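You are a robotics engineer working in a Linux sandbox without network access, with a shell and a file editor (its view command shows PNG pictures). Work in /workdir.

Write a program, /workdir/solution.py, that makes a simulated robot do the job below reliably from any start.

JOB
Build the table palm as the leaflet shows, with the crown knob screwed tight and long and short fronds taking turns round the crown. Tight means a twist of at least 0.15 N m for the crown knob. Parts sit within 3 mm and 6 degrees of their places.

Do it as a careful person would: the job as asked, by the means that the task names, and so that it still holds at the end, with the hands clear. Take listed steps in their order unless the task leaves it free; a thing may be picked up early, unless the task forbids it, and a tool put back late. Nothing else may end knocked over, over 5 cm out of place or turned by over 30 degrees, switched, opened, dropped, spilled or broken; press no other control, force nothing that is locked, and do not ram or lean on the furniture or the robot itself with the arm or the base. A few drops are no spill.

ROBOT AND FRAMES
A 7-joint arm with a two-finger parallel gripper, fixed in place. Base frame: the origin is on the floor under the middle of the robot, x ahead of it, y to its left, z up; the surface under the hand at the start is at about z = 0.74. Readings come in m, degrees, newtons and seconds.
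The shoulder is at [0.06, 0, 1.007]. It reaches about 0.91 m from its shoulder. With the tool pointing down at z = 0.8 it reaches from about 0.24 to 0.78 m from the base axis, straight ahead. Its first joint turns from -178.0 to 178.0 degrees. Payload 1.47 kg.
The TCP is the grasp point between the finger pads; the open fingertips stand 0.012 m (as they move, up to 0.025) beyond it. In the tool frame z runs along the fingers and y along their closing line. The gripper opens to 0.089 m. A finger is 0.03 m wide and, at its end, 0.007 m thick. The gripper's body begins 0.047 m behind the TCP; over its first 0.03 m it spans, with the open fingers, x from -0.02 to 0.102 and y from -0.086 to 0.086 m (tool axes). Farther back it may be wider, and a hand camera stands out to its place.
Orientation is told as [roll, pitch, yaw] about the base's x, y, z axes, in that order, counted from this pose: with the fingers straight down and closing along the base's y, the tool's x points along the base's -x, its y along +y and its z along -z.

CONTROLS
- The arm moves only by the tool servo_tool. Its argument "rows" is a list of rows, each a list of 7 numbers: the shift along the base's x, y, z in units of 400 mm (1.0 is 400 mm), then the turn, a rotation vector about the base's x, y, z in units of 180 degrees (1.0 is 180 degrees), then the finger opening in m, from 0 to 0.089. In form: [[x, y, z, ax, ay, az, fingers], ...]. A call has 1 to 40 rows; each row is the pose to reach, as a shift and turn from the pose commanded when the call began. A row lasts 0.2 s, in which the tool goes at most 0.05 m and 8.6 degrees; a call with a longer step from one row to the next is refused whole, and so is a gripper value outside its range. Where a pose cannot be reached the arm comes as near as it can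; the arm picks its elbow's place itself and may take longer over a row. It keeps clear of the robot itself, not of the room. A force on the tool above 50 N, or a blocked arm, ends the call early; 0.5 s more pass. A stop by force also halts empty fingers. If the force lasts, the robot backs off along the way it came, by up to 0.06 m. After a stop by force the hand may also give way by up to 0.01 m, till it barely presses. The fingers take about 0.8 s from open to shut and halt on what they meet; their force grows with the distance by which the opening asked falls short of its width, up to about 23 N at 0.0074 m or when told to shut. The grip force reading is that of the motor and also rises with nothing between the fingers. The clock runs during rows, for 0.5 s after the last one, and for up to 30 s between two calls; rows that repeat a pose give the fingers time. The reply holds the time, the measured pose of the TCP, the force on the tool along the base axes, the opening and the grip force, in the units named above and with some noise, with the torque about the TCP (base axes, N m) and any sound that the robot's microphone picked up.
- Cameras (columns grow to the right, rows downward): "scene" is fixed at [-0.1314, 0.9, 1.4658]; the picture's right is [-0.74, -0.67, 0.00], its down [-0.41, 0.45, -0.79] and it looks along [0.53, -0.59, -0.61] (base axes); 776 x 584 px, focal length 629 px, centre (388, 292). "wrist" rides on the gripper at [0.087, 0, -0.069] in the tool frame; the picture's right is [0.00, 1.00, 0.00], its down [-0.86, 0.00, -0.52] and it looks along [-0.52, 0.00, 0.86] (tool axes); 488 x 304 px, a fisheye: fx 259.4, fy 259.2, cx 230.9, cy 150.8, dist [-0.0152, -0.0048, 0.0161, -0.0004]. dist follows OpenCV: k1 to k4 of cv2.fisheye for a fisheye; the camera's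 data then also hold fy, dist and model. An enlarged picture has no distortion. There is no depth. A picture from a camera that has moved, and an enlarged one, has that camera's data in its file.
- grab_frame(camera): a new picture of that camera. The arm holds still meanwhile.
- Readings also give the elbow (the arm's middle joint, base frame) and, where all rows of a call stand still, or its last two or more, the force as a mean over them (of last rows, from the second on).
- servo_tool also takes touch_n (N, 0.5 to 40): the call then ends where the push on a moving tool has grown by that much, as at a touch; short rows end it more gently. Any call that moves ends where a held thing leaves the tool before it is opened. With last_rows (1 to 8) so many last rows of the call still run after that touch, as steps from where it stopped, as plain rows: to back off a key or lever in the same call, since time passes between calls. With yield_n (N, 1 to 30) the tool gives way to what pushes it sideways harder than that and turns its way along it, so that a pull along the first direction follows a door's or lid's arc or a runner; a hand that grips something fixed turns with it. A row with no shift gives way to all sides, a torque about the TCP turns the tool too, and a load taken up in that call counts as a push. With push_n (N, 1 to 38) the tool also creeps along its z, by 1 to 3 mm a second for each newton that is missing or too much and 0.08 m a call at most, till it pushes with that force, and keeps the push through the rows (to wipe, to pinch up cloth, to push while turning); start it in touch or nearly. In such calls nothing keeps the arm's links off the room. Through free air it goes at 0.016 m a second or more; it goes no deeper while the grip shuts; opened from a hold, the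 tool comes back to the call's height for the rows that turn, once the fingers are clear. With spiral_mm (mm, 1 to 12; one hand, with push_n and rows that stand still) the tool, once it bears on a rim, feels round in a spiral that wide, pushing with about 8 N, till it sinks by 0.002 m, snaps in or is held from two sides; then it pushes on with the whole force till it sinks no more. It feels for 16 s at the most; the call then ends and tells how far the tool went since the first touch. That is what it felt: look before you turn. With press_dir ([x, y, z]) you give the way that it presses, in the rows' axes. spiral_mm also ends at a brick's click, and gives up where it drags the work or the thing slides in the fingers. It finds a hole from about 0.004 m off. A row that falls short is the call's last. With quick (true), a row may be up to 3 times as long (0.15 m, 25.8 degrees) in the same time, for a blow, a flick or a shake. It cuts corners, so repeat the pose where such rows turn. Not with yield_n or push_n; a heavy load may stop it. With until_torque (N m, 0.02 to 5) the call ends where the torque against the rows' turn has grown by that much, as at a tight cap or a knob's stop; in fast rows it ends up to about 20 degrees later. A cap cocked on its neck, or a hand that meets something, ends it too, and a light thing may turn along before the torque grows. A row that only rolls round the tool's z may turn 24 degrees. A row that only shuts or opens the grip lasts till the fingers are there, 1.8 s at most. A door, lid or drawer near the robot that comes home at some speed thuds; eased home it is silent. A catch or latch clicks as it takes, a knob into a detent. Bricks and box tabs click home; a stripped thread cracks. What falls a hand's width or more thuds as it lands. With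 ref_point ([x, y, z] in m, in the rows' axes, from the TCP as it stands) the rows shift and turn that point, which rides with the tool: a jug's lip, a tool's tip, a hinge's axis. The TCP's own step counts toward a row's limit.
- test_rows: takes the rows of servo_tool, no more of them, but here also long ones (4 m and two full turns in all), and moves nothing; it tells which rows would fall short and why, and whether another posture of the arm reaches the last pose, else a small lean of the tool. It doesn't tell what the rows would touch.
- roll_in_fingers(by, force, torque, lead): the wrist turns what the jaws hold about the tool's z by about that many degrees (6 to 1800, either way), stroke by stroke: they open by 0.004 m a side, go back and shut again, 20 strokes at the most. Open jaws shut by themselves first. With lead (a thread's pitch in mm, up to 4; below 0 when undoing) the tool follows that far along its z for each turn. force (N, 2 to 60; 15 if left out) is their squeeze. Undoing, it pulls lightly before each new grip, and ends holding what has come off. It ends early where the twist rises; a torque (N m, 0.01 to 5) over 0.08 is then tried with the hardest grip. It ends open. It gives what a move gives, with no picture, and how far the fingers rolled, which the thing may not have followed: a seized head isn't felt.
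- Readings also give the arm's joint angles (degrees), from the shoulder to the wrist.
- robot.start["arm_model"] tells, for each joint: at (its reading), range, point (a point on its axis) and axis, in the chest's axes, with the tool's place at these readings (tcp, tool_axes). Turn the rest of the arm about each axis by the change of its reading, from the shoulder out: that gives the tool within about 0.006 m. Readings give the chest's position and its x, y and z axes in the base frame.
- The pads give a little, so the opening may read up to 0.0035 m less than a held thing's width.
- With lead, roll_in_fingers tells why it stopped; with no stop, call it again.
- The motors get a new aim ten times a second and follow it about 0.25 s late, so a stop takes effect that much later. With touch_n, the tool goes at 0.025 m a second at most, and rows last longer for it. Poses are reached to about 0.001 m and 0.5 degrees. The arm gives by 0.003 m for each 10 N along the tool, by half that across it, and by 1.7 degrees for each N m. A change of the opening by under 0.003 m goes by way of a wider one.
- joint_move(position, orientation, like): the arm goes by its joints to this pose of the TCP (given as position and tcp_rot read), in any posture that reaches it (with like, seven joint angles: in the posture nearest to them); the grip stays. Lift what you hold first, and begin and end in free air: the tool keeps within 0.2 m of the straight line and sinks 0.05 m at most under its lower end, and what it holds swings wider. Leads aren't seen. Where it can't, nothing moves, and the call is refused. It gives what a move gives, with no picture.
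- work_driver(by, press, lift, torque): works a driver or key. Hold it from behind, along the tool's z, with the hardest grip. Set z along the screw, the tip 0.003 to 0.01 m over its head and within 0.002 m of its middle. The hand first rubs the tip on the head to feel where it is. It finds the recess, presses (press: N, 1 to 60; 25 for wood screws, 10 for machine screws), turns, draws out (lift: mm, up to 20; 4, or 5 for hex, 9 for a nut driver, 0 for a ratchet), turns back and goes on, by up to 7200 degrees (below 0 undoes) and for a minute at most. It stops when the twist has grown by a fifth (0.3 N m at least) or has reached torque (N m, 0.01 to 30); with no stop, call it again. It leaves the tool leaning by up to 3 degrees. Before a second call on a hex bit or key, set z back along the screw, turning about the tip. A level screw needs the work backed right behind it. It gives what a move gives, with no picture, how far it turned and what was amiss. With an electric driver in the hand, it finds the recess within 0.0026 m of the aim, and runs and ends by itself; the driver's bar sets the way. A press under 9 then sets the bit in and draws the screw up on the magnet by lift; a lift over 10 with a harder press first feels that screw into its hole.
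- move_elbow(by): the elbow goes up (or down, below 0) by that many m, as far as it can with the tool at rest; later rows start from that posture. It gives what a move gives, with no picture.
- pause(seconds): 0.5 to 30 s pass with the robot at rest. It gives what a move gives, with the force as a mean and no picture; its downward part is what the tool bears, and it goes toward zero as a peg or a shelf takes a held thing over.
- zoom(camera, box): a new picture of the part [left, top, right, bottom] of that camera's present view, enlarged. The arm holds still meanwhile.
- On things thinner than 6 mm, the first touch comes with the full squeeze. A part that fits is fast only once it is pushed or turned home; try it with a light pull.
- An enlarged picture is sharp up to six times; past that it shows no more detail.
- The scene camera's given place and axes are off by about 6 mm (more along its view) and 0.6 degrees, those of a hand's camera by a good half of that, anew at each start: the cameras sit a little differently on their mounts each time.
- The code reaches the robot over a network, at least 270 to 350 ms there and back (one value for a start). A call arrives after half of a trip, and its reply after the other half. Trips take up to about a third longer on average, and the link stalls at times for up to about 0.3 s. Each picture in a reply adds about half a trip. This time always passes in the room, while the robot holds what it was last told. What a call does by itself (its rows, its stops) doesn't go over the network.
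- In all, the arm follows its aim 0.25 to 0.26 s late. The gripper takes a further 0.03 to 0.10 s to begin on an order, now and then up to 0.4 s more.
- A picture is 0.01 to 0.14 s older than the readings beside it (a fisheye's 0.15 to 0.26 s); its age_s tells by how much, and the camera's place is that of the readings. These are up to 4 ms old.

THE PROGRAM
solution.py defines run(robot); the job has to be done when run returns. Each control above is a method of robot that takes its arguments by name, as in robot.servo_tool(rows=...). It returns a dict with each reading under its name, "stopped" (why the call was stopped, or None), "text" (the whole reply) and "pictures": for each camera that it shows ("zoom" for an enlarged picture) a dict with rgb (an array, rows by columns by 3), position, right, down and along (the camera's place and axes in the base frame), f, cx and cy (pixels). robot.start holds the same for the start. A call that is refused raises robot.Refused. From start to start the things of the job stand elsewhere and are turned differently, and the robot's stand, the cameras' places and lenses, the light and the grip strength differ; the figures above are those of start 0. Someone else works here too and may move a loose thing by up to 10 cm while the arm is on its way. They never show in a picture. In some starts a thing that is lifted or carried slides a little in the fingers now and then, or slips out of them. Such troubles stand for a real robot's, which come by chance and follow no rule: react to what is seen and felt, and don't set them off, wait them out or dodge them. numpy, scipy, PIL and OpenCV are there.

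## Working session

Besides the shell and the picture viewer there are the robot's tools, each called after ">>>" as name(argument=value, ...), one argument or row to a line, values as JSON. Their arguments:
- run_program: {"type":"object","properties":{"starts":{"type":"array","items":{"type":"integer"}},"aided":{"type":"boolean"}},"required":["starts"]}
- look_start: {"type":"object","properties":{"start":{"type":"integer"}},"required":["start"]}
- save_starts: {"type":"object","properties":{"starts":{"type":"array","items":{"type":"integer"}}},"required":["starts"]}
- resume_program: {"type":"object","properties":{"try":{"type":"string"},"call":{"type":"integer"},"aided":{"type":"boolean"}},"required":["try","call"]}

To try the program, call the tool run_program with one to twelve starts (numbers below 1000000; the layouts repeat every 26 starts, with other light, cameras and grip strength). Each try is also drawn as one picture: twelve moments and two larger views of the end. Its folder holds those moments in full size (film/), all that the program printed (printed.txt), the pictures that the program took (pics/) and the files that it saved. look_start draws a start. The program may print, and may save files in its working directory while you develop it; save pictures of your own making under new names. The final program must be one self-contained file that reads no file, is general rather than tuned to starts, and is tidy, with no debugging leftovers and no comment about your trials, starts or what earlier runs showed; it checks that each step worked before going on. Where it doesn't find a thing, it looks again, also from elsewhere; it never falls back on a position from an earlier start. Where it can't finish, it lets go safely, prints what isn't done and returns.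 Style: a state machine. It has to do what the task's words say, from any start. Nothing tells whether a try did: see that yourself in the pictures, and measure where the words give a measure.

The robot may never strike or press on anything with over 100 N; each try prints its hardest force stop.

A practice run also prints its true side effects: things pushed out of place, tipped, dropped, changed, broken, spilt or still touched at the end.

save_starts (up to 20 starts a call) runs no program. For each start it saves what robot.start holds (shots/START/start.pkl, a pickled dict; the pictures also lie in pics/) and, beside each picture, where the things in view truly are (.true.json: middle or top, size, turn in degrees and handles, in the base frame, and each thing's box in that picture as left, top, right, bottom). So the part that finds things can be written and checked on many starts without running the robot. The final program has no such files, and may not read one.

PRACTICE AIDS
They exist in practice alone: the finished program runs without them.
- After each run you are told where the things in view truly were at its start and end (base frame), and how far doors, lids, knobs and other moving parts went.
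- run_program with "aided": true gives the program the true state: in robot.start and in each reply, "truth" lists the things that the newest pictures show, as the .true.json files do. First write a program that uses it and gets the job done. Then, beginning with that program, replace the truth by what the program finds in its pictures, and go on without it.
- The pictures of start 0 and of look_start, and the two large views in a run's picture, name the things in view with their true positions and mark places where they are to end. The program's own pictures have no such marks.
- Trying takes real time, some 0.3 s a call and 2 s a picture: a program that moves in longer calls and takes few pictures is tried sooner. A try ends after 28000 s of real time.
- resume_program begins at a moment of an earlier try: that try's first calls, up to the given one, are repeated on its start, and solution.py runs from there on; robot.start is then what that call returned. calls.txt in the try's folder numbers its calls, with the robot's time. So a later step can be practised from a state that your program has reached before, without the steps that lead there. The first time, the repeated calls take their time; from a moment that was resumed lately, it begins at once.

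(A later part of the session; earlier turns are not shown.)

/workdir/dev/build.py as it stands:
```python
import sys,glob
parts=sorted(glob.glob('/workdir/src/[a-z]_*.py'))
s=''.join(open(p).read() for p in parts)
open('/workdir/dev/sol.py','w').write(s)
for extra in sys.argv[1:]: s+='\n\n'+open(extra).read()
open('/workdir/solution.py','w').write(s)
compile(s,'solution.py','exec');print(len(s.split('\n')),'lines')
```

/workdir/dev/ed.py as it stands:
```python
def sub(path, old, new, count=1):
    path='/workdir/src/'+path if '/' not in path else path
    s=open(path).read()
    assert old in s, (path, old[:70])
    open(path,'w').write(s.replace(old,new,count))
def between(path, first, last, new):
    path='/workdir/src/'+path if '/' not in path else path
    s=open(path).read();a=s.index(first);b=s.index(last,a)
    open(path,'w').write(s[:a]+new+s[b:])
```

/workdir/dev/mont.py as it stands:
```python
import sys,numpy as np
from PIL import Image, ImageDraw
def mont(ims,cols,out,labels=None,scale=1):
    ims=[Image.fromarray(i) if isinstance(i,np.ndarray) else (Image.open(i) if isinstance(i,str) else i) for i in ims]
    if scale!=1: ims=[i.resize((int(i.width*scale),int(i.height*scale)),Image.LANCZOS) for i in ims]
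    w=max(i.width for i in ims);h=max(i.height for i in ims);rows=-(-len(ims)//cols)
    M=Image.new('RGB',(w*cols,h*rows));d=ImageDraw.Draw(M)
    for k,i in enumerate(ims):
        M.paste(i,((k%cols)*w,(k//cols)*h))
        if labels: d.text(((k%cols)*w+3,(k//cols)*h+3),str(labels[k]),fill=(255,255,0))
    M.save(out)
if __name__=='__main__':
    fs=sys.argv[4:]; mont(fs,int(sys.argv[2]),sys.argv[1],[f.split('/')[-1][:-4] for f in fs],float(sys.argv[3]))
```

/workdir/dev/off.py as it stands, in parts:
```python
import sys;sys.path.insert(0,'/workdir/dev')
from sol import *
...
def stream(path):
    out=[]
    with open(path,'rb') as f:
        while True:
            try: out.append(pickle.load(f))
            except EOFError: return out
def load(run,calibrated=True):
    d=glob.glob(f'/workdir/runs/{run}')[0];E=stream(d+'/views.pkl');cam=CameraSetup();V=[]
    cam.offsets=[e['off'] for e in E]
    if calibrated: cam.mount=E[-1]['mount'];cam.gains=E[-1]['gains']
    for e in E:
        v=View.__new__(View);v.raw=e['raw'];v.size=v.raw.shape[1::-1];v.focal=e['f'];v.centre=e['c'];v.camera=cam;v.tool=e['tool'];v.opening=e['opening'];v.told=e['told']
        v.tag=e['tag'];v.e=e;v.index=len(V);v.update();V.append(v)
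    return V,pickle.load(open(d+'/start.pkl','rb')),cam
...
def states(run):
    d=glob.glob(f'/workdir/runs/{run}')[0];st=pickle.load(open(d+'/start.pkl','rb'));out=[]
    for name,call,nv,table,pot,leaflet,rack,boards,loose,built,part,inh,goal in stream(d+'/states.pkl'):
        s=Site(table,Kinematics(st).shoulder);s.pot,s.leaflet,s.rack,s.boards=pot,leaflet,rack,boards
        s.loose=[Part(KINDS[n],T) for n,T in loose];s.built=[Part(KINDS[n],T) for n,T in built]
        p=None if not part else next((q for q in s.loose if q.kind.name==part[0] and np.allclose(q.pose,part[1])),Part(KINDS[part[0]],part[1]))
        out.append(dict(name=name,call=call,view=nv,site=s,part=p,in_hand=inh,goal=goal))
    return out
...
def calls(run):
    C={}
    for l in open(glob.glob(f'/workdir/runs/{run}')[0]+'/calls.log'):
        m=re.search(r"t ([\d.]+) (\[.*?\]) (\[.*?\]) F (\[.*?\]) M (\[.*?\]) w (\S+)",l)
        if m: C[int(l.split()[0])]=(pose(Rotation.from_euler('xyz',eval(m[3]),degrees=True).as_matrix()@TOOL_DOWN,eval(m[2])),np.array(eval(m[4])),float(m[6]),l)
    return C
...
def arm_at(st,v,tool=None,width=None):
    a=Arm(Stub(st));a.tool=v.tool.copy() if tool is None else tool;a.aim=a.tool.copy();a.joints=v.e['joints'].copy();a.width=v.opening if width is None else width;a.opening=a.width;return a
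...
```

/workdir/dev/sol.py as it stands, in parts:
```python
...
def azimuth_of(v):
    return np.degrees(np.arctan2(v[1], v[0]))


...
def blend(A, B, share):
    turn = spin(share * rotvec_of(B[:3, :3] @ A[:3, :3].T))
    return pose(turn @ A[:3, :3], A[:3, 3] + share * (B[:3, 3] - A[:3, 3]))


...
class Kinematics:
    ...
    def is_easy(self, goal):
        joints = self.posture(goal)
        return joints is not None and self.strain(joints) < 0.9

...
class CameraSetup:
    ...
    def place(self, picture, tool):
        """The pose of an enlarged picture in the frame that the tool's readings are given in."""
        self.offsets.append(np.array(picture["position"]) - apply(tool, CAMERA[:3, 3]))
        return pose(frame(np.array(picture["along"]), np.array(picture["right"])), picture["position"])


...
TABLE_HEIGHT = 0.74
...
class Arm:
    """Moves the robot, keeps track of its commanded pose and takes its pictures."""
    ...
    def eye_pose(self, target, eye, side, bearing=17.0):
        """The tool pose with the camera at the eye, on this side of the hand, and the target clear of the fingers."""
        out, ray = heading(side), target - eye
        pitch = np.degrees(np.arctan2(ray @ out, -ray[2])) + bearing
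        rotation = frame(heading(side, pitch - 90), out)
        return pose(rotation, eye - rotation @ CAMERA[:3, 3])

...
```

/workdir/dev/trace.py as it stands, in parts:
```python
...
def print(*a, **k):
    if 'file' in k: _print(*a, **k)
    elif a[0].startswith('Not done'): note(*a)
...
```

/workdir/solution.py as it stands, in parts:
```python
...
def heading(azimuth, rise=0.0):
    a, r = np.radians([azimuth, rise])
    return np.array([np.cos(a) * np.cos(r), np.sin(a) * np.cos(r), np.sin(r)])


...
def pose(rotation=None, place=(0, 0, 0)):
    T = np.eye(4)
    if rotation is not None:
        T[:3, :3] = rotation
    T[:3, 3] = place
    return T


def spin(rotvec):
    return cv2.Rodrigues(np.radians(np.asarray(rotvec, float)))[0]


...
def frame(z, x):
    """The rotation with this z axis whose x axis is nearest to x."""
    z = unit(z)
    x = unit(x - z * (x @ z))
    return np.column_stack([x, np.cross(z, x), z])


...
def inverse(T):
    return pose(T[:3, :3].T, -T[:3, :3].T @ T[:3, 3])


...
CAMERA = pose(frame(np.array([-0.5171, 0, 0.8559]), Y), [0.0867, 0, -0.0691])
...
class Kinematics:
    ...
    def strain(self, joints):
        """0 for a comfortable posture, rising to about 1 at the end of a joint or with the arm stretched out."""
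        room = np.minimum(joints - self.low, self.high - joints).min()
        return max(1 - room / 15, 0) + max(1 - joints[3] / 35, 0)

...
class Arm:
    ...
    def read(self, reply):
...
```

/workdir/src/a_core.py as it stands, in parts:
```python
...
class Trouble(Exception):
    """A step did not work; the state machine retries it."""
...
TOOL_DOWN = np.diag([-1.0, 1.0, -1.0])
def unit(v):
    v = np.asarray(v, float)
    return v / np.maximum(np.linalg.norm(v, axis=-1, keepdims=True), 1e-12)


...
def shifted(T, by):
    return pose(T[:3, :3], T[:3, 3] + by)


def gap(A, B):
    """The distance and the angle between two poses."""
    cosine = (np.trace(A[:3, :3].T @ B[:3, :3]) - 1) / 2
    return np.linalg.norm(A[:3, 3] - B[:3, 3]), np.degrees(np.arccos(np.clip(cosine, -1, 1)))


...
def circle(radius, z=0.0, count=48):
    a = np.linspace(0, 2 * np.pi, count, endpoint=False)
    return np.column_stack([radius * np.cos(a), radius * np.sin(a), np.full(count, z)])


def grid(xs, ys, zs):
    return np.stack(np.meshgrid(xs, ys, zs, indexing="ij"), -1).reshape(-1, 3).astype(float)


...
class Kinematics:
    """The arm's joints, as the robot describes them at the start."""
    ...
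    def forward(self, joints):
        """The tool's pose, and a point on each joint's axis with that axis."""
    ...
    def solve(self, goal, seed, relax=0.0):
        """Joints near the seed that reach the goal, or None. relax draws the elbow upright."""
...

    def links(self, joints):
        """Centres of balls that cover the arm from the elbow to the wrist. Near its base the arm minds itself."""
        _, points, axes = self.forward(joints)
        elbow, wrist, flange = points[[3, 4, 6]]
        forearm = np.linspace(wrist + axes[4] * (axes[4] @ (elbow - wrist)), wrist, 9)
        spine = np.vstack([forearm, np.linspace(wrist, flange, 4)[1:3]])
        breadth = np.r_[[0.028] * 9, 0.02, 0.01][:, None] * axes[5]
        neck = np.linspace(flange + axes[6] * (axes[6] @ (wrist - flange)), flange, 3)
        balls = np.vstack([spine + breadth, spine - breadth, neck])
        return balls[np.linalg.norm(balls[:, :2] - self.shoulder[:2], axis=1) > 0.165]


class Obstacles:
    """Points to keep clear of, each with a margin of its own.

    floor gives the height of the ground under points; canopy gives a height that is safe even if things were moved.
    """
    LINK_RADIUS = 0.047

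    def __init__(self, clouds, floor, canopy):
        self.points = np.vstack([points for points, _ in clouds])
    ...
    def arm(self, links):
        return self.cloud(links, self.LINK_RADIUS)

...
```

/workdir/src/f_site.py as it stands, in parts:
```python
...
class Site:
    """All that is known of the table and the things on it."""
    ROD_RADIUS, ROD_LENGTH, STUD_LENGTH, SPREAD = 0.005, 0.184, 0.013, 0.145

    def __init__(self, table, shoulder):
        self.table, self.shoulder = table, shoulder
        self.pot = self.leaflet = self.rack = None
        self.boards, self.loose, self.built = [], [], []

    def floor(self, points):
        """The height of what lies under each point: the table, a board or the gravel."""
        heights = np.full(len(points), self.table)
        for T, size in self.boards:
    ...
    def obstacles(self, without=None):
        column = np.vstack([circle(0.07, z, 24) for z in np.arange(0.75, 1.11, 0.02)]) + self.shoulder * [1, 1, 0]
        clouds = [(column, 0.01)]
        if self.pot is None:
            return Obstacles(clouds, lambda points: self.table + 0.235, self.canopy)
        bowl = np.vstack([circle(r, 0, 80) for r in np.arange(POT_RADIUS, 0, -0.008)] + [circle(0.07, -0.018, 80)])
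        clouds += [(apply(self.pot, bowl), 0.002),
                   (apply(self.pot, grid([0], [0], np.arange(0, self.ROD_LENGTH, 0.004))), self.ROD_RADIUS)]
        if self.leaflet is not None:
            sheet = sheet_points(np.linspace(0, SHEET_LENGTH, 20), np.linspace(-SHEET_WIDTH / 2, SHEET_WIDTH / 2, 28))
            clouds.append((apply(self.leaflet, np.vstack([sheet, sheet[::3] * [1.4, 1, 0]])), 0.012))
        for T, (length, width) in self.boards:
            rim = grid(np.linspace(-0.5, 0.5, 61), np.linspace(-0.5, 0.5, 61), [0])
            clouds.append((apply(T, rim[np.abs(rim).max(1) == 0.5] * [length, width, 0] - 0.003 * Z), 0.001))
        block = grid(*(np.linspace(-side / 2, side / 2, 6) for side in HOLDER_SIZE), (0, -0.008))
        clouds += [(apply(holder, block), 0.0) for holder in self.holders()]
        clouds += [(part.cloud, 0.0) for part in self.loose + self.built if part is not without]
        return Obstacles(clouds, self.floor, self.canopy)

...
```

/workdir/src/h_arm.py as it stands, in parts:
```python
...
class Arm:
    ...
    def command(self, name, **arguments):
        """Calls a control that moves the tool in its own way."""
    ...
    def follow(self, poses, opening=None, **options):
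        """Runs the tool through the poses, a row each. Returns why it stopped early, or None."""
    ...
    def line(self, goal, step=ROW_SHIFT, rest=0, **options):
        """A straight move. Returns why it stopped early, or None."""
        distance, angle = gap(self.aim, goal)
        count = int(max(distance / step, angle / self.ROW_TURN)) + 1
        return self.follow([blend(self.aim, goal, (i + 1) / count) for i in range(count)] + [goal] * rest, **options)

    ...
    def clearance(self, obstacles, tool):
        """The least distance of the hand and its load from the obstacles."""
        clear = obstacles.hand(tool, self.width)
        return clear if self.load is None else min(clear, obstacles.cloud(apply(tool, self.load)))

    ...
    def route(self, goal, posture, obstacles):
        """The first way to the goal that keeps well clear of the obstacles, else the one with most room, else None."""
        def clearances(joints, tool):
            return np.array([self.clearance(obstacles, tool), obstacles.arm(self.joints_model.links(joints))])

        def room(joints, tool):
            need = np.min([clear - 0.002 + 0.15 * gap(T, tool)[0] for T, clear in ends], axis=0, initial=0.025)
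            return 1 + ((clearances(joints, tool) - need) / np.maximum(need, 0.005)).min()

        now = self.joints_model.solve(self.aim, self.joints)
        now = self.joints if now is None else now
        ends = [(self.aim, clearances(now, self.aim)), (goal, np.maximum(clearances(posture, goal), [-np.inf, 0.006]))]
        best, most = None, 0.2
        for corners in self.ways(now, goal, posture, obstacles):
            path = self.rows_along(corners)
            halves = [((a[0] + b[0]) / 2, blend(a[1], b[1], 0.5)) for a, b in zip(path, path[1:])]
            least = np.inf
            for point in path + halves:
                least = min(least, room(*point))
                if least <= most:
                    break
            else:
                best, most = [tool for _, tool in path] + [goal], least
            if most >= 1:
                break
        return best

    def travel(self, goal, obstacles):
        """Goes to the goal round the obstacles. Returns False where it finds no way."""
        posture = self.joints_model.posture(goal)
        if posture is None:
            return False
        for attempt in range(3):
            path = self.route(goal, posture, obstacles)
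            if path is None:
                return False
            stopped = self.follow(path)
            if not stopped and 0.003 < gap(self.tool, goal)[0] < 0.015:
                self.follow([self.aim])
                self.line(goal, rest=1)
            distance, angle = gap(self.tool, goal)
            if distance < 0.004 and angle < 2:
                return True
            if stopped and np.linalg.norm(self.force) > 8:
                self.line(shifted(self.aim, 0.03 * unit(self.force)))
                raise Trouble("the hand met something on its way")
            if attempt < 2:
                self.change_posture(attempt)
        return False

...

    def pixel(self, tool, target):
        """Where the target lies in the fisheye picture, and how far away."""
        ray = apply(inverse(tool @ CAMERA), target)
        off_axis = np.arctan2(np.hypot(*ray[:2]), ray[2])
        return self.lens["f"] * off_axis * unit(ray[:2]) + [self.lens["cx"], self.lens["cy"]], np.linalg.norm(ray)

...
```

```bash
cd /workdir && export OMP_NUM_THREADS=1 && cat > /tmp/e1.py <<'EOF'
import sys;sys.path.insert(0,'/workdir/dev')
from ed import *
between('a_core.py','    def links(self, joints):','class Obstacles:','''    def links(self, joints):
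        """Centres of balls that cover the arm from the upper arm to the wrist. Near its base the arm minds itself."""
        _, points, axes = self.forward(joints)
        shoulder, upper, elbow, wrist, flange = points[[1, 2, 3, 4, 6]]
        forearm = np.linspace(wrist + axes[4] * (axes[4] @ (elbow - wrist)), wrist, 9)
        spine = np.vstack([forearm, np.linspace(wrist, flange, 4)[1:3], np.linspace(shoulder, upper, 7)[4:], elbow])
        breadth = np.vstack([np.outer([0.028] * 9 + [0.02, 0.01], axes[5]), np.outer([0.035] * 4, axes[3])])
        neck = np.linspace(flange + axes[6] * (axes[6] @ (wrist - flange)), flange, 3)
        balls = np.vstack([spine + breadth, spine - breadth, neck])
        return balls[(np.linalg.norm(balls[:, :2] - shoulder[:2], axis=1) > 0.165) | (balls[:, 2] > shoulder[2] + 0.19)]

    def drift(self, joints, planned):
        """How far the elbow is from its planned place."""
        return np.linalg.norm(self.forward(joints)[1][3] - self.forward(planned)[1][3])


''')
sub('f_site.py','''        column = np.vstack([circle(0.07, z, 24) for z in np.arange(0.75, 1.11, 0.02)]) + self.shoulder * [1, 1, 0]
        clouds = [(column, 0.01)]
''','''        base = self.shoulder * [1, 1, 0]
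        column = np.vstack([circle(0.07, z, 24) for z in np.arange(0.75, 1.11, 0.02)])
        clouds = [(base + column, 0.01), (base + grid(*self.MAST, np.arange(0.75, 1.6, 0.01)), 0.045)]
''')
sub('f_site.py','''0.005, 0.184, 0.013, 0.145
''','''0.005, 0.184, 0.013, 0.145
    MAST = -0.17, 0.17
''')
sub('f_site.py','''    """All that is known of the table and the things on it."""''','''    """All that is known of the table and the things on it, and of the robot's own column and mast."""''')
sub('h_arm.py','''                best, most = [tool for _, tool in path] + [goal], least''','''                best, most = path + [(posture, goal)], least''')
between('h_arm.py','    def travel(self, goal, obstacles):','    def pixel(self','''    def restore_posture(self, planned, obstacles):
        """Brings the elbow back to its planned place, if the hand has room for the little swing that this takes."""
        model = self.joints_model
        planned = model.solve(self.tool, planned)
        if planned is None or model.drift(self.joints, planned) < 0.015:
            return
        half = (self.joints + planned) / 2
        if self.clearance(obstacles, model.forward(half)[0]) > 0.008 and obstacles.arm(model.links(half)) > 0:
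            angles = Rotation.from_matrix(self.tool[:3, :3] @ TOOL_DOWN).as_euler("xyz", degrees=True)
            self.command("joint_move", position=self.tool[:3, 3].tolist(), orientation=angles.tolist(), like=planned.tolist())

    def follow_route(self, path, obstacles):
        """Follows a route stretch by stretch, as rows let the elbow drift. Returns why it stopped early, or None."""
        model = self.joints_model
        while path:
            expected, limit = self.joints, model.drift(self.joints, path[0][0]) + 0.03
            for count, (planned, tool) in enumerate(path, 1):
                expected = model.solve(tool, expected)
                if expected is None or model.drift(expected, planned) > limit:
                    break
            stopped = self.follow([tool for _, tool in path[:count]])
            if stopped:
                return stopped
            self.restore_posture(planned, obstacles)
            path = path[count:]
        return None

    def travel(self, goal, obstacles):
        """Goes to the goal round the obstacles. Returns False where it finds no way."""
        posture = self.joints_model.posture(goal)
        for _ in range(0 if posture is None else 3):
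            path = self.route(goal, posture, obstacles)
            if path is None:
                break
            stopped = self.follow_route(path, obstacles)
            if not stopped and 0.003 < gap(self.tool, goal)[0] < 0.015:
                self.follow([self.aim])
                self.line(goal, rest=1)
            distance, angle = gap(self.tool, goal)
            if distance < 0.004 and angle < 2:
                return True
            if stopped and np.linalg.norm(self.force) > 8:
                self.line(shifted(self.aim, 0.03 * unit(self.force)))
                raise Trouble("the hand met something on its way")
        return False

''')
EOF
python /tmp/e1.py && python dev/build.py && cat > dev/w13.py <<'EOF'
import sys;sys.path.insert(0,'/workdir/dev')
from off import *
R=[]
for d in sorted(glob.glob('/workdir/runs/0[12]*_start*')):
    if not glob.glob(d+'/views.pkl') or int(d.split('/')[-1][:3])<18: continue
    st=pickle.load(open(d+'/start.pkl','rb'));K=Kinematics(st);s=Site(0.5,K.shoulder);ob=s.obstacles()
    for e in stream(d+'/views.pkl'):
        if 'joints' not in e: continue
        j=K.posture(e['tool'])
        R.append((ob.arm(K.links(e['joints'])),np.nan if j is None else ob.arm(K.links(j)),d[-12:],e['n'],e['tag'],e['joints'].round()))
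R.sort(key=lambda r:r[0]);print(len(R))
for r in R[:12]: print(r)
import collections
print(collections.Counter(r[4] for r in R if r[1]<0.025),collections.Counter(r[4] for r in R if r[1]<0.005))
for run,call in (('020_start111',973),('020_start115',854)):
    T=calls(run)[call][0];j=K.posture(T);print(j.round(),ob.arm(K.links(j)))
EOF
python dev/w13.py
```

```text
2568 lines
2836
(np.float64(-0.08715797087090175), np.float64(-0.006479241708659184), '020_start104', 596, 'inspect_holder', array([-48., -66., -49., 174., -14.,  57., -75.]))
(np.float64(-0.08441131070080479), np.float64(0.39710540434364466), '/018_start53', 133, 'calibrate', array([-32., -58.,  37., 150.,  57.,  51., -41.]))
(np.float64(-0.08367538969978307), np.float64(-0.07083249338366632), '020_start111', 917, 'check_frond', array([-36., -53.,  -8., 141.,   7.,  81., -54.]))
(np.float64(-0.08176453492408949), np.float64(-0.08685230586890363), '020_start106', 302, 'inspect', array([-36., -58., -32., 175.,  -2.,  46., -64.]))
(np.float64(-0.07810848720551561), np.float64(0.442489671800912), '020_start115', 611, 'check_frond', array([ 137.,   50., -132.,  124.,   40.,   77.,  -17.]))
(np.float64(-0.07691955385443594), np.float64(0.4497683458403004), '/018_start52', 52, 'calibrate', array([-37., -46.,  47., 111.,  16.,  98.,  76.]))
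(np.float64(-0.0766804514292611), np.float64(-0.06952511118407945), '020_start111', 935, 'inspect_holder', array([-40., -70., -13., 175.,  -3.,  65., -45.]))
(np.float64(-0.07663385196118747), np.float64(0.0021710549530974677), '020_start111', 739, 'inspect', array([-38., -98., -61., 171., -26.,  82., -61.]))
(np.float64(-0.0753217583507331), np.float64(-0.05797145013974345), '020_start104', 581, 'inspect', array([ -33.,  -55.,  -18.,  161.,    9.,   88., -125.]))
(np.float64(-0.07453476364746857), np.float64(0.037621564448097375), '020_start106', 949, 'inspect', array([-37., -56.,  41., 159.,  46.,  56., -36.]))
(np.float64(-0.07438990117809542), np.float64(0.40358818541133173), '/019_start81', 53, 'calibrate', array([-36., -45.,  46., 141.,  58.,  43., -41.]))
(np.float64(-0.07196645238057345), np.float64(0.39254095825134), '/019_start82', 107, 'calibrate', array([-37., -57.,  35., 151.,  52.,  48., -38.]))
Counter({'survey': 106, 'inspect': 79, 'inspect_holder': 22, 'calibrate': 12, 'pick': 8, 'check_frond': 3, 'lift': 2, 'map_table': 1}) Counter({'survey': 106, 'inspect': 69, 'inspect_holder': 20, 'calibrate': 12, 'pick': 4, 'check_frond': 3, 'lift': 2, 'map_table': 1})
[-33. -14.   2. 118. -13.  99. 150.] 0.03126359975402959
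[-37.  -1.   1. 105. -15.  97. 144.] 0.04164312372698198
```

```bash
cd /workdir && ls runs/020_start111 runs/020_start111/film; sed -n 970,976p runs/020_start111/calls.txt | cut -c1-400; sed -n 968,978p runs/020_start111/calls.log | cut -c1-330; sed -n 850,858p runs/020_start115/calls.log | cut -c1-330; python - <<'EOF'
import sys;sys.path.insert(0,'/workdir/dev')
from off import *
for run,call in (('020_start111',973),('020_start115',854)):
    for e in stream(f'/workdir/runs/{run}/views.pkl'):
        if abs(e['n']-call)<14: print(run,e['n'],e['tag'],e['joints'].round())
EOF
```

```text
runs/020_start111:
calls.log
calls.txt
film
film.png
notes.txt
pics
printed.txt
solution.py
start.pkl
states.pkl
views.pkl

runs/020_start111/film:
00_0s.png
01_49s.png
02_162s.png
03_257s.png
04_401s.png
05_635s.png
06_993s.png
07_1250s.png
08_1550s.png
09_1908s.png
10_2604s.png
11_2979s.png
970 1954.7 s servo_tool
971 1955.8 s servo_tool
972 1956.2 s zoom
973 1967.5 s servo_tool
974 1969.2 s move_elbow
975 1972.5 s servo_tool
976 1973.7 s servo_tool
968 inspect servo_tool {'rows': 15} t 1952.3 [0.372, -0.1641, 0.9746] [-0.2, -2.7, -96.7] F [-0.7, 0.1, -0.1] M [0.0, -0.03, -0.03] w 0.0204 0.0  ["joints allow a turn about the tool's z of: [350.0, -60.0]"]
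969 inspect servo_tool {'rows': 1} t 1953.4 [0.3721, -0.1642, 0.9748] [-0.1, -2.7, -96.7] F [0.24, -0.36, -0.26] M [-0.01, 0.01, -0.01] w 0.0204 0.1  ["joints allow a turn about the tool's z of: [350.0, -60.0]"]
970 inspect servo_tool {'rows': 2} t 1954.7 [0.3711, -0.1651, 0.979] [-0.1, -2.7, -96.7] F [-0.5, -0.7, -0.6] M [0.01, 0.01, 0.0] w 0.0204 0.1  ["joints allow a turn about the tool's z of: [350.0, -60.0]"]
971 inspect servo_tool {'rows': 1} t 1955.8 [0.3711, -0.165, 0.979] [-0.1, -2.7, -96.7] F [0.01, -0.14, 0.18] M [0.01, 0.01, 0.0] w 0.0204 0.1  ["joints allow a turn about the tool's z of: [350.0, -60.0]"]
972 inspect zoom {'camera': 'wrist', 'box': [36, 64, 182, 210]} t None None None F None M None w None None  
973 pick servo_tool {'rows': 40} t 1967.5 [0.2932, -0.2077, 1.0436] [0.3, 26.6, -1.0] F [-0.5, 0.0, 0.1] M [-0.03, -0.02, 0.02] w 0.0247 0.0 STOP stopped in row 40: the arm was blocked (upper arm on something outside); the commanded pose is now the measured one ["joints allow a turn about the tool's z of: [120.0, -320.0]", 'the 
974 pick move_elbow {'by': 0.15} t 1969.2 [0.2939, -0.2073, 1.0431] [0.3, 26.7, -1.0] F [0.5, 0.6, 0.0] M [0.01, -0.01, 0.03] w 0.0247 0.0  ['the upper arm leant on something, up to 23 N', 'hardest press of base, trunk or arm so far: 49 N', 'stops so far: 1']
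975 pick servo_tool {'rows': 12} t 1972.5 [0.2867, -0.201, 0.8544] [-0.1, 26.9, -1.2] F [-0.7, -0.3, 0.2] M [0.01, 0.01, -0.02] w 0.0247 0.1  ["joints allow a turn about the tool's z of: [90.0, -330.0]", 'hardest press of base, trunk or arm so far: 49 N', 'stops so far: 1']
976 pick servo_tool {'rows': 1} t 1973.7 [0.2869, -0.2009, 0.8545] [-0.1, 26.9, -1.1] F [-0.37, 0.2, 0.03] M [0.01, 0.01, -0.03] w 0.0247 0.1  ["joints allow a turn about the tool's z of: [90.0, -330.0]", 'hardest press of base, trunk or arm so far: 49 N', 'stops so far: 1']
977 pick zoom {'camera': 'wrist', 'box': [93, 0, 363, 187]} t None None None F None M None w None None  
978 pick servo_tool {'rows': 1} t 1976.0 [0.2799, -0.2029, 0.8405] [0.0, 26.9, -1.1] F [-0.2, 0.3, 0.0] M [-0.01, -0.06, -0.01] w 0.0247 0.0  ["joints allow a turn about the tool's z of: [80.0, -330.0]", 'hardest press of base, trunk or arm so far: 49 N', 'stops so far: 1']
850 inspect servo_tool {'rows': 1} t 1675.5 [0.3244, -0.1383, 0.9925] [0.0, -13.7, 170.7] F [0.2, 0.03, 0.08] M [0.0, 0.0, -0.01] w 0.0204 0.1  ["joints allow a turn about the tool's z of: [280.0, -150.0]"]
851 inspect servo_tool {'rows': 2} t 1676.8 [0.3248, -0.1378, 0.9962] [0.0, -13.7, 170.7] F [-0.1, -0.6, -0.2] M [-0.02, 0.0, 0.0] w 0.0204 0.0  ["joints allow a turn about the tool's z of: [280.0, -150.0]"]
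852 inspect servo_tool {'rows': 1} t 1677.9 [0.3247, -0.1378, 0.9961] [0.0, -13.7, 170.7] F [0.15, 0.52, 0.05] M [0.01, 0.0, 0.0] w 0.0204 0.1  ["joints allow a turn about the tool's z of: [280.0, -150.0]"]
853 inspect zoom {'camera': 'wrist', 'box': [281, 19, 427, 165]} t None None None F None M None w None None  
854 pick servo_tool {'rows': 33} t 1687.8 [0.3273, -0.2804, 1.0411] [0.3, 26.2, 0.5] F [0.0, 0.2, -0.5] M [-0.01, -0.01, 0.01] w 0.0242 0.0 STOP stopped in row 29: the arm was blocked (upper arm on something outside); the commanded pose is now the measured one ["joints allow a turn about the tool's z of: [120.0, -310.0]", 'the u
855 pick move_elbow {'by': 0.15} t 1689.5 [0.3274, -0.2803, 1.0412] [0.3, 26.1, 0.6] F [-0.7, -0.2, -0.3] M [0.01, -0.03, -0.01] w 0.0242 0.1  ['hardest press of base, trunk or arm so far: 40 N', 'stops so far: 1']
856 pick servo_tool {'rows': 11} t 1692.7 [0.3221, -0.274, 0.8512] [0.0, 26.9, 0.4] F [-0.3, 0.0, -0.6] M [0.02, 0.0, 0.01] w 0.0242 0.1  ["joints allow a turn about the tool's z of: [80.0, -320.0]", 'hardest press of base, trunk or arm so far: 40 N', 'stops so far: 1']
857 pick servo_tool {'rows': 1} t 1693.7 [0.3222, -0.274, 0.8512] [0.0, 26.9, 0.4] F [-0.2, -0.03, 0.13] M [0.03, -0.02, -0.04] w 0.0242 0.1  ["joints allow a turn about the tool's z of: [80.0, -320.0]", 'hardest press of base, trunk or arm so far: 40 N', 'stops so far: 1']
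858 pick zoom {'camera': 'wrist', 'box': [96, 0, 368, 187]} t None None None F None M None w None None  
020_start111 967 inspect [ -76.   25.   26.   96.   18.   90. -137.]
020_start111 972 inspect [ -65.  -29.   34.  138.   14.   66. -124.]
020_start111 977 pick [-119.  -39.   84.  140.   22.   70.  125.]
020_start115 848 inspect [ 28.  24. -84. 102.  23.  96.  -5.]
020_start115 853 inspect [  86.   45. -127.  132.   25.   91.  -47.]
020_start115 858 pick [ 39.  49. -85. 125.  29.  73. 113.]
```

View /workdir/runs/022_start0/film.png

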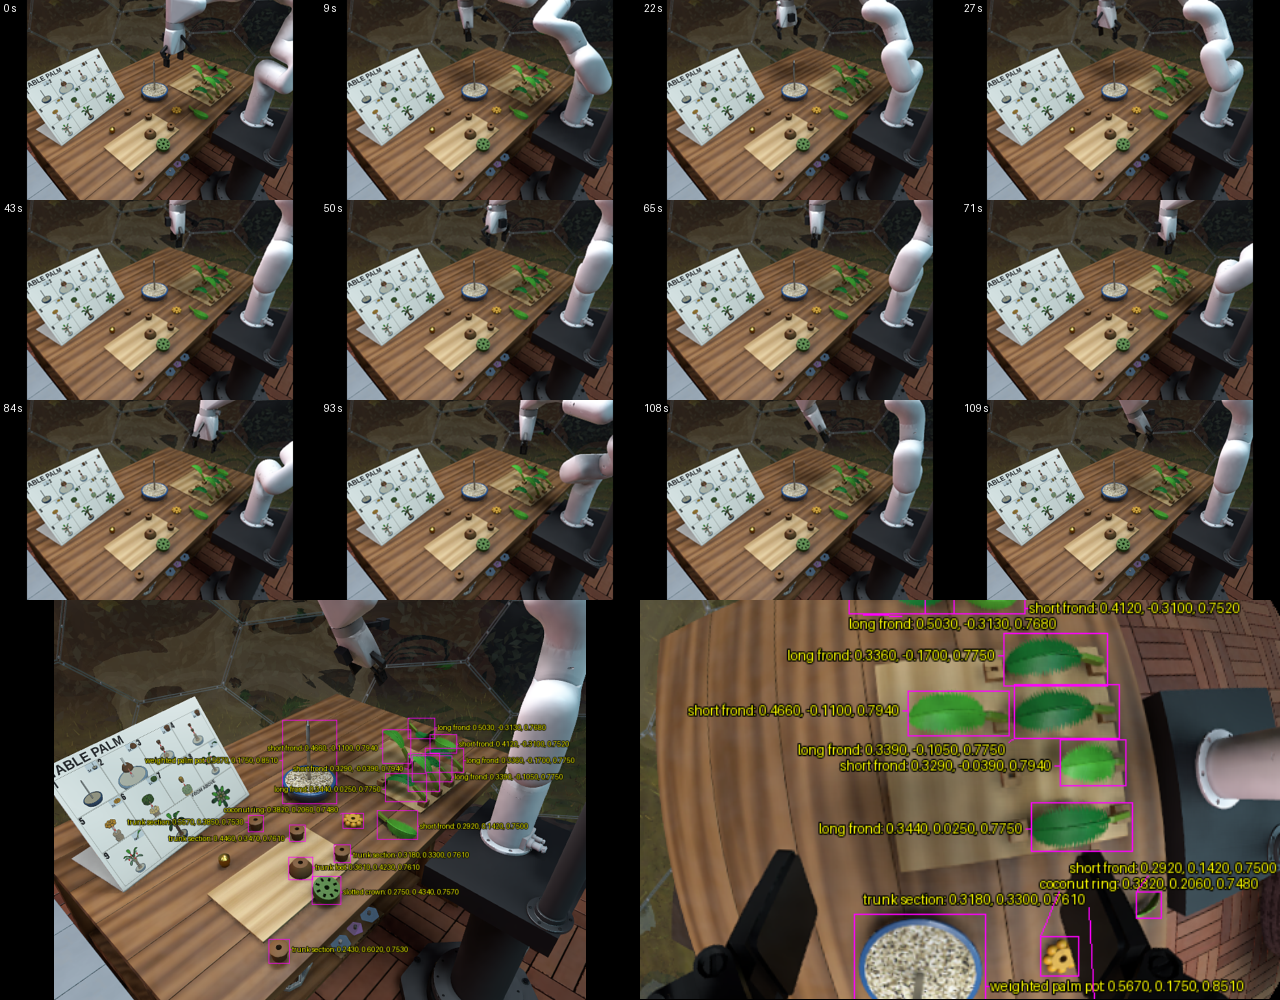

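```bash
cd /workdir && export OMP_NUM_THREADS=1 && cat > dev/w14.py <<'EOF'
import sys;sys.path.insert(0,'/workdir/dev')
from off import *
for run,call,back in (('020_start111',973,975),('020_start115',854,856)):
    st=pickle.load(open(f'/workdir/runs/{run}/start.pkl','rb'));K=Kinematics(st);C=calls(run);S=states(run);site=[s for s in S if s['call']<=call][-1]['site']
    E={e['n']:e for e in stream(f'/workdir/runs/{run}/views.pkl')}
    for n,tag in ((call-1,'before'),(back+2,'after')):
        q=E[n]['joints'];A=E[n]['tool'];B=C[call][0]
        print(run,tag,q.round(),K.forward(q)[1][[2,3,4]].round(3).tolist())
        if tag=='after':
            for i in range(20): q=K.solve(blend(A,B,(i+1)/20),q)
            print('   tracked back to the stop',q.round(),K.forward(q)[1][[2,3,4]].round(3).tolist())
    print('   pot',site.pot[:3,3].round(3),len(site.built),'leaflet',site.leaflet[:3,3].round(2),st['pictures']['scene']['position'])
EOF
python dev/w14.py
```

```text
020_start111 before [ -65.  -29.   34.  138.   14.   66. -124.] [[-0.0, 0.13, 1.263], [0.042, 0.108, 1.284], [0.315, -0.104, 1.224]]
020_start111 after [-119.  -39.   84.  140.   22.   70.  125.] [[0.148, 0.161, 1.236], [0.192, 0.132, 1.239], [0.361, -0.139, 1.094]]
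   tracked back to the stop [-112.  -40.   61.  118.   11.   98.  119.] [[0.13, 0.174, 1.233], [0.165, 0.138, 1.249], [0.372, -0.144, 1.281]]
   pot [0.323 0.088 0.779] 14 leaflet [0.62 0.45 0.74] [0.2688 1.0036 1.427 ]
020_start115 before [  86.   45. -127.  132.   25.   91.  -47.] [[0.073, 0.208, 1.213], [0.114, 0.183, 1.236], [0.342, -0.084, 1.248]]
020_start115 after [ 39.  49. -85. 125.  29.  73. 113.] [[0.233, 0.139, 1.199], [0.268, 0.1, 1.195], [0.407, -0.203, 1.085]]
   tracked back to the stop [  43.   42. -103.  105.   16.   97.  111.] [[0.204, 0.133, 1.225], [0.232, 0.089, 1.233], [0.411, -0.21, 1.275]]
   pot [0.454 0.096 0.778] 14 leaflet [0.61 0.44 0.74] [0.023  0.8597 1.5744]
```

```bash
cd /workdir && export OMP_NUM_THREADS=1 && cat > dev/w14.py <<'EOF'
import sys;sys.path.insert(0,'/workdir/dev')
from off import *
Site.MAST=(-0.6,0.6)
for run,call,back in (('020_start111',973,975),('020_start115',854,856)):
    V,st,cam=load(run);K=Kinematics(st);C=calls(run);S=states(run);site=[s for s in S if s['call']<=call][-1]['site']
    E={e['n']:e for e in stream(f'/workdir/runs/{run}/views.pkl')}
    arm=arm_at(st,V[0],E[call-1]['tool'],0.0204);arm.joints=E[call-1]['joints'];ob=site.obstacles()
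    goal=C[back][0];path=arm.route(goal,K.posture(goal),ob);q=arm.joints;print(run,len(path),'stop at',C[call][0][:3,3], site.pot[:3,3])
    for i,(j,T) in enumerate(path):
        q=K.solve(T,q)
        if i%3==0: print(i,T[:3,3].round(3),q.round().astype(int),j.round().astype(int),K.forward(q)[1][3].round(3),round(ob.arm(K.links(q)),3))
EOF
python dev/w14.py
```

```text
020_start111 44 stop at [ 0.2932 -0.2077  1.0436] [0.323  0.0881 0.7791]
0 [ 0.375 -0.166  1.022] [ -65  -30   32  131   14   74 -124] [ -66  -30   32  131   14   74 -124] [0.041 0.109 1.284] 0.376
3 [ 0.368 -0.165  1.081] [ -68  -31   31  122   13   84 -117] [ -65  -30   29  122   12   84 -116] [0.043 0.113 1.282] 0.42
6 [ 0.36  -0.166  1.082] [-74 -32  35 121  14  87 -96] [-62 -28  27 121   9  86 -91] [0.056 0.122 1.279] 0.416
9 [ 0.352 -0.167  1.082] [-80 -33  38 120  16  90 -75] [-59 -27  24 121   7  88 -66] [0.07  0.131 1.274] 0.411
12 [ 0.344 -0.169  1.083] [-87 -35  42 119  17  93 -55] [-56 -26  21 120   5  90 -41] [0.087 0.14  1.268] 0.431
15 [ 0.336 -0.172  1.083] [-94 -38  46 118  19  96 -35] [-53 -24  19 119   2  92 -16] [0.107 0.149 1.26 ] 0.396
18 [ 0.329 -0.175  1.082] [-101  -42   49  117   20   99  -16] [-50 -23  16 118   0  94   8] [0.131 0.158 1.249] 0.384
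21 [ 0.322 -0.178  1.082] [-107  -45   52  116   22  102   -1] [-47 -22  14 118  -2  95  29] [0.154 0.165 1.236] 0.371
24 [ 0.314 -0.182  1.081] [-115  -51   54  115   24  105   17] [-44 -20  12 117  -4  97  54] [0.185 0.17  1.217] 0.043
27 [ 0.307 -0.187  1.081] [-122  -57   55  114   26  109   35] [-41 -19   9 116  -6  99  78] [0.216 0.172 1.193] 0.302
30 [ 0.3   -0.191  1.08 ] [-128  -63   55  113   28  112   51] [-38 -18   7 115  -9 101 102] [0.247 0.169 1.166] 0.048
33 [ 0.293 -0.196  1.08 ] [-134  -70   55  112   30  115   68] [-36 -16   4 114 -11 103 126] [0.276 0.16  1.135] 0.019
36 [ 0.287 -0.201  1.08 ] [-140  -77   53  111   31  119   84] [-33 -15   2 114 -13 105 150] [0.301 0.146 1.103] -0.008
39 [ 0.301 -0.214  0.95 ] [-136  -89   66  124   46  110   88] [-33  -9   1 129 -14  84 154] [0.304 0.168 1.035] -0.044
42 [ 0.287 -0.201  0.854] [-129  -96   77  134   57  105   91] [-33  -3   1 140 -15  67 158] [0.285 0.194 0.988] -0.044
020_start115 33 stop at [ 0.3273 -0.2804  1.0411] [0.4543 0.0957 0.7779]
0 [ 0.328 -0.138  1.04 ] [  86   44 -130  125   22   97  -47] [  86   44 -130  125   22   97  -47] [0.114 0.176 1.241] 0.377
3 [ 0.323 -0.151  1.064] [  75   40 -123  115   17  106  -34] [  76   39 -123  115   17  105  -33] [0.145 0.149 1.251] 0.389
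6 [ 0.319 -0.171  1.047] [  58   39 -108  109   15  111  -15] [  62   32 -108  109   11  109  -10] [0.192 0.118 1.246] 0.378
9 [ 0.315 -0.192  1.045] [ 43  44 -99 102  15 117   0] [ 46  25 -90 103   5 114  17] [0.241 0.096 1.223] 0.363
12 [ 0.309 -0.215  1.066] [  33   51 -100   95   15  123   14] [ 28  17 -71  96  -2 119  44] [0.275 0.077 1.198] 0.047
15 [ 0.308 -0.233  1.055] [  29   58 -102   95   20  123   26] [ 14  12 -56  96  -5 117  66] [0.297 0.072 1.172] 0.295
18 [ 0.31  -0.251  1.049] [  26   65 -108   95   26  121   43] [ -4   7 -36  98  -9 112  93] [0.315 0.07  1.143] 0.057
21 [ 0.315 -0.264  1.058] [  25   72 -115   96   33  121   60] [-20   3 -18  99 -12 108 117] [0.326 0.07  1.121] 0.034
24 [ 0.321 -0.273  1.077] [  23   77 -123   97   39  120   78] [-35  -1  -1 100 -15 104 140] [0.334 0.071 1.1  ] 0.012
27 [ 0.334 -0.287  0.994] [  26   86 -117  106   48  114   84] [-37   2   1 110 -16  90 147] [0.342 0.085 1.049] -0.033
30 [ 0.325 -0.277  0.863] [  33   98 -105  119   61  107   87] [-37   8   0 125 -17  70 152] [0.332 0.119 0.98 ] -0.047
```

```bash
cd /workdir && cat > dev/x_elbow.py <<'EOF'
# ---- experiment
def run(robot):
    arm = Arm(robot); K = arm.joints_model
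    site = Site(TABLE_HEIGHT, K.shoulder); ob = site.obstacles()
    target = np.array([-0.11, 0.17, 1.15])
    for eye in ([0.3, 0.45, 1.4], [0.25, 0.5, 1.35], [0.2, 0.5, 1.4], [0.15, 0.5, 1.4]):
        eye = np.array(eye)
        for side in (azimuth_of(target - eye), azimuth_of(target - eye) + 180):
            tool = arm.eye_pose(target, eye, side, 5)
            if K.is_easy(tool) and arm.travel(tool, ob):
                robot.grab_frame(camera='wrist'); print(eye, side, arm.joints); return
    print('none')
EOF
python dev/build.py dev/x_elbow.py
```

```text
2582 lines
```

>>> run_program(
  starts=[0],
  aided=true,
)

```text
start 0: the program ran to its end; ended at 0 s after 0 calls; force stops 0; side effects: none; picture: runs/023_start0/film.png
truly, at the start (base frame, m): weighted palm pot middle [0.567, 0.175, 0.851], turned 162.0 degrees; trunk foot middle [0.361, 0.423, 0.761], turned 94.0 degrees; trunk section middle [0.446, 0.347, 0.761], turned -179.0 degrees; trunk section middle [0.557, 0.385, 0.753], turned 161.0 degrees; trunk section middle [0.318, 0.33, 0.761], turned -145.0 degrees; trunk section middle [0.243, 0.602, 0.753], turned -34.0 degrees; coconut ring middle [0.382, 0.206, 0.748], turned -93.0 degrees; slotted crown middle [0.275, 0.434, 0.757], turned 73.0 degrees; long frond middle [0.344, 0.025, 0.775], turned -2.0 degrees; short frond middle [0.292, 0.142, 0.75], turned -153.0 degrees; long frond middle [0.339, -0.105, 0.775], turned -2.0 degrees; short frond middle [0.329, -0.039, 0.794], turned -2.0 degrees; long frond middle [0.503, -0.313, 0.768], turned 157.0 degrees; short frond middle [0.412, -0.31, 0.752], turned -167.0 degrees; long frond middle [0.336, -0.17, 0.775], turned -2.0 degrees; short frond middle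 [0.466, -0.11, 0.794], turned -2.0 degrees
truly, at the end (base frame, m): weighted palm pot middle [0.567, 0.175, 0.851], turned 162.0 degrees; trunk foot middle [0.361, 0.423, 0.761], turned 94.0 degrees; trunk section middle [0.446, 0.347, 0.761], turned -179.0 degrees; trunk section middle [0.557, 0.385, 0.753], turned 161.0 degrees; trunk section middle [0.318, 0.33, 0.761], turned -145.0 degrees; trunk section middle [0.243, 0.602, 0.753], turned -34.0 degrees; coconut ring middle [0.382, 0.206, 0.748], turned -93.0 degrees; slotted crown middle [0.275, 0.434, 0.757], turned 73.0 degrees; long frond middle [0.344, 0.025, 0.775], turned -2.0 degrees; short frond middle [0.292, 0.142, 0.75], turned -153.0 degrees; long frond middle [0.339, -0.105, 0.775], turned -2.0 degrees; short frond middle [0.329, -0.039, 0.794], turned -2.0 degrees; long frond middle [0.503, -0.313, 0.768], turned 157.0 degrees; short frond middle [0.412, -0.31, 0.752], turned -167.0 degrees; long frond middle [0.336, -0.17, 0.775], turned -2.0 degrees; short frond middle [0.466, -0.11, 0.794], turned -2.0 degrees
none
```

```bash
cd /workdir && python dev/build.py; cat runs/023_start0/printed.txt; ls runs/023_start0/pics
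```

```text
2568 lines
none
000_scene.json
000_scene.png
000_wrist.json
000_wrist.png
```

```bash
cd /workdir && export OMP_NUM_THREADS=1 && cat > dev/x_elbow.py <<'EOF'
# ---- experiment
def options(arm, ob):
    K = arm.joints_model; target = np.array([-0.11, 0.17, 1.1]); out = []
    for az, r, z, roll, b in itertools.product((60, 80, 100), (0.45, 0.55, 0.65), (1.2, 1.35, 1.5), (0, 180, 90, -90), (0, 10)):
        eye = K.shoulder * [1, 1, 0] + r * heading(az) + z * Z
        along = unit(target - eye - b * 0.01 * Z)
        C = pose(frame(along, np.cross(along, Z)) @ spin(roll * Z), eye)
        tool = C @ inverse(CAMERA); j = K.posture(tool)
        if j is not None and K.strain(j) < 0.5 and tool[2, 3] > 1.05: out.append((abs(j[5] - 70) + abs(j[4]) / 2, len(out), tool, j, az, r, z, roll))
    return sorted(out)
def run(robot):
    arm = Arm(robot); K = arm.joints_model
    site = Site(TABLE_HEIGHT, K.shoulder); ob = site.obstacles()
    for o in options(arm, ob)[:5]:
        if arm.travel(o[2], ob):
            robot.grab_frame(camera='wrist'); print(o[3:], arm.joints); return
    print('none')
EOF
python dev/build.py dev/x_elbow.py; python - <<'EOF'
import pickle,numpy as np
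G={};exec(open('/workdir/solution.py').read(),G)
class R: start=pickle.load(open('/workdir/shots/0/start.pkl','rb'))
a=G['Arm'](R);ob=G['Site'](.74,a.joints_model.shoulder).obstacles()
for o in G['options'](a,ob)[:6]: print(o[3].round(),o[4:],o[2][:3,3].round(2),a.route(o[2],o[3],ob) is not None)
EOF
```

```text
2587 lines
[100.  -2.  -1.  84.  13. 119.  32.] (100, 0.45, 1.2, 180) [-0.05  0.34  1.17] True
[104.   5.  -0.  51.   6. 130.  35.] (100, 0.45, 1.35, 180) [-0.05  0.35  1.29] True
[ 78.   3.  -1.  78.  18. 125.  36.] (80, 0.45, 1.2, 180) [0.06 0.36 1.18] True
[ 57.   7.  -1.  72.  20. 131.  36.] (60, 0.45, 1.2, 180) [0.19 0.34 1.19] True
[ 76.   5.  -2.  96.  42. 125. -61.] (100, 0.45, 1.2, 90) [-0.01  0.35  1.14] True
[ 95.  12.  -0.  66.  22. 137.  35.] (100, 0.45, 1.2, 180) [-0.05  0.34  1.2 ] True
```

```bash
cd /workdir && sed -i 's/itertools.product((60, 80, 100)/itertools.product((60,)/' dev/x_elbow.py && python dev/build.py dev/x_elbow.py
```

```text
2587 lines
```

>>> run_program(
  starts=[0],
  aided=true,
)

```text
start 0: the program ran to its end; ended at 7 s after 2 calls; force stops 0; side effects: none; picture: runs/024_start0/film.png
truly, at the start (base frame, m): weighted palm pot middle [0.567, 0.175, 0.851], turned 162.0 degrees; trunk foot middle [0.361, 0.423, 0.761], turned 94.0 degrees; trunk section middle [0.446, 0.347, 0.761], turned -179.0 degrees; trunk section middle [0.557, 0.385, 0.753], turned 161.0 degrees; trunk section middle [0.318, 0.33, 0.761], turned -145.0 degrees; trunk section middle [0.243, 0.602, 0.753], turned -34.0 degrees; coconut ring middle [0.382, 0.206, 0.748], turned -93.0 degrees; slotted crown middle [0.275, 0.434, 0.757], turned 73.0 degrees; long frond middle [0.344, 0.025, 0.775], turned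 -2.0 degrees; short frond middle [0.292, 0.142, 0.75], turned -153.0 degrees; long frond middle [0.339, -0.105, 0.775], turned -2.0 degrees; short frond middle [0.329, -0.039, 0.794], turned -2.0 degrees; long frond middle [0.503, -0.313, 0.768], turned 157.0 degrees; short frond middle [0.412, -0.31, 0.752], turned -167.0 degrees; long frond middle [0.336, -0.17, 0.775], turned -2.0 degrees; short frond middle [0.466, -0.11, 0.794], turned -2.0 degrees
truly, at the end (base frame, m): weighted palm pot middle [0.567, 0.175, 0.851], turned 162.0 degrees; trunk foot middle [0.361, 0.423, 0.761], turned 94.0 degrees; trunk section middle [0.446, 0.347, 0.761], turned -179.0 degrees; trunk section middle [0.557, 0.385, 0.753], turned 161.0 degrees; trunk section middle [0.318, 0.33, 0.761], turned -145.0 degrees; trunk section middle [0.243, 0.602, 0.753], turned -34.0 degrees; coconut ring middle [0.382, 0.206, 0.748], turned -93.0 degrees; slotted crown middle [0.275, 0.434, 0.757], turned 73.0 degrees; long frond middle [0.344, 0.025, 0.775], turned -2.0 degrees; short frond middle [0.292, 0.142, 0.75], turned -153.0 degrees; long frond middle [0.339, -0.105, 0.775], turned -2.0 degrees; short frond middle [0.329, -0.039, 0.794], turned -2.0 degrees; long frond middle [0.503, -0.313, 0.768], turned 157.0 degrees; short frond middle [0.412, -0.31, 0.752], turned -167.0 degrees; long frond middle [0.336, -0.17, 0.775], turned -2.0 degrees; short frond middle [0.466, -0.11, 0.794], turned -2.0 degrees
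(array([ 56.6936523 ,   7.24098544,  -0.75613784,  72.1278782 ,
        20.14569864, 130.82783663,  35.98001606]), 60, 0.45, 1.2, 180) [ 65.8   7.4 -11.2  71.7  21.  131.4  34.9]
```

```bash
cd /workdir && python dev/build.py; cat runs/024_start0/printed.txt; ls runs/024_start0/pics; python - <<'EOF'
import cv2,glob,json,numpy as np
f=sorted(glob.glob('/workdir/runs/024_start0/pics/*wrist.png'))[-1];im=cv2.imread(f);p=json.load(open(f[:-4]+'.json'));print(p)
im=cv2.resize(np.clip(255*(im/255.)**0.6,0,255).astype(np.uint8),None,fx=2,fy=2,interpolation=cv2.INTER_CUBIC)
for z in np.arange(0.75,1.7,0.1):
    v=np.array([-0.108,0.17,z])-p['position'];r=np.array([v@p['right'],v@p['down'],v@p['along']]);c=(p['f']*np.arctan2(np.hypot(*r[:2]),r[2])*r[:2]/np.hypot(*r[:2])+[p['cx'],p['cy']])*2
    c=tuple(c.round().astype(int).tolist());cv2.circle(im,c,3,(0,0,255),-1);cv2.putText(im,f'{z:.2f}',c,0,0.5,(0,255,255))
cv2.imwrite('/tmp/m.png',im)
EOF
```

```text
2568 lines
(array([ 56.6936523 ,   7.24098544,  -0.75613784,  72.1278782 ,
        20.14569864, 130.82783663,  35.98001606]), 60, 0.45, 1.2, 180) [ 65.8   7.4 -11.2  71.7  21.  131.4  34.9]
000_scene.json
000_scene.png
000_wrist.json
000_wrist.png
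003_wrist.json
003_wrist.png
{'position': [0.2855, 0.389, 1.201], 'right': [0.4855, -0.8742, -0.0011], 'down': [-0.3541, -0.1979, 0.9141], 'along': [-0.7992, -0.4435, -0.4056], 'f': 259.4, 'cx': 230.9, 'cy': 150.8, 'fy': 259.2, 'dist': [-0.0152, -0.0048, 0.0161, -0.0004], 'model': 'fisheye', 'age_s': 0.206}
```

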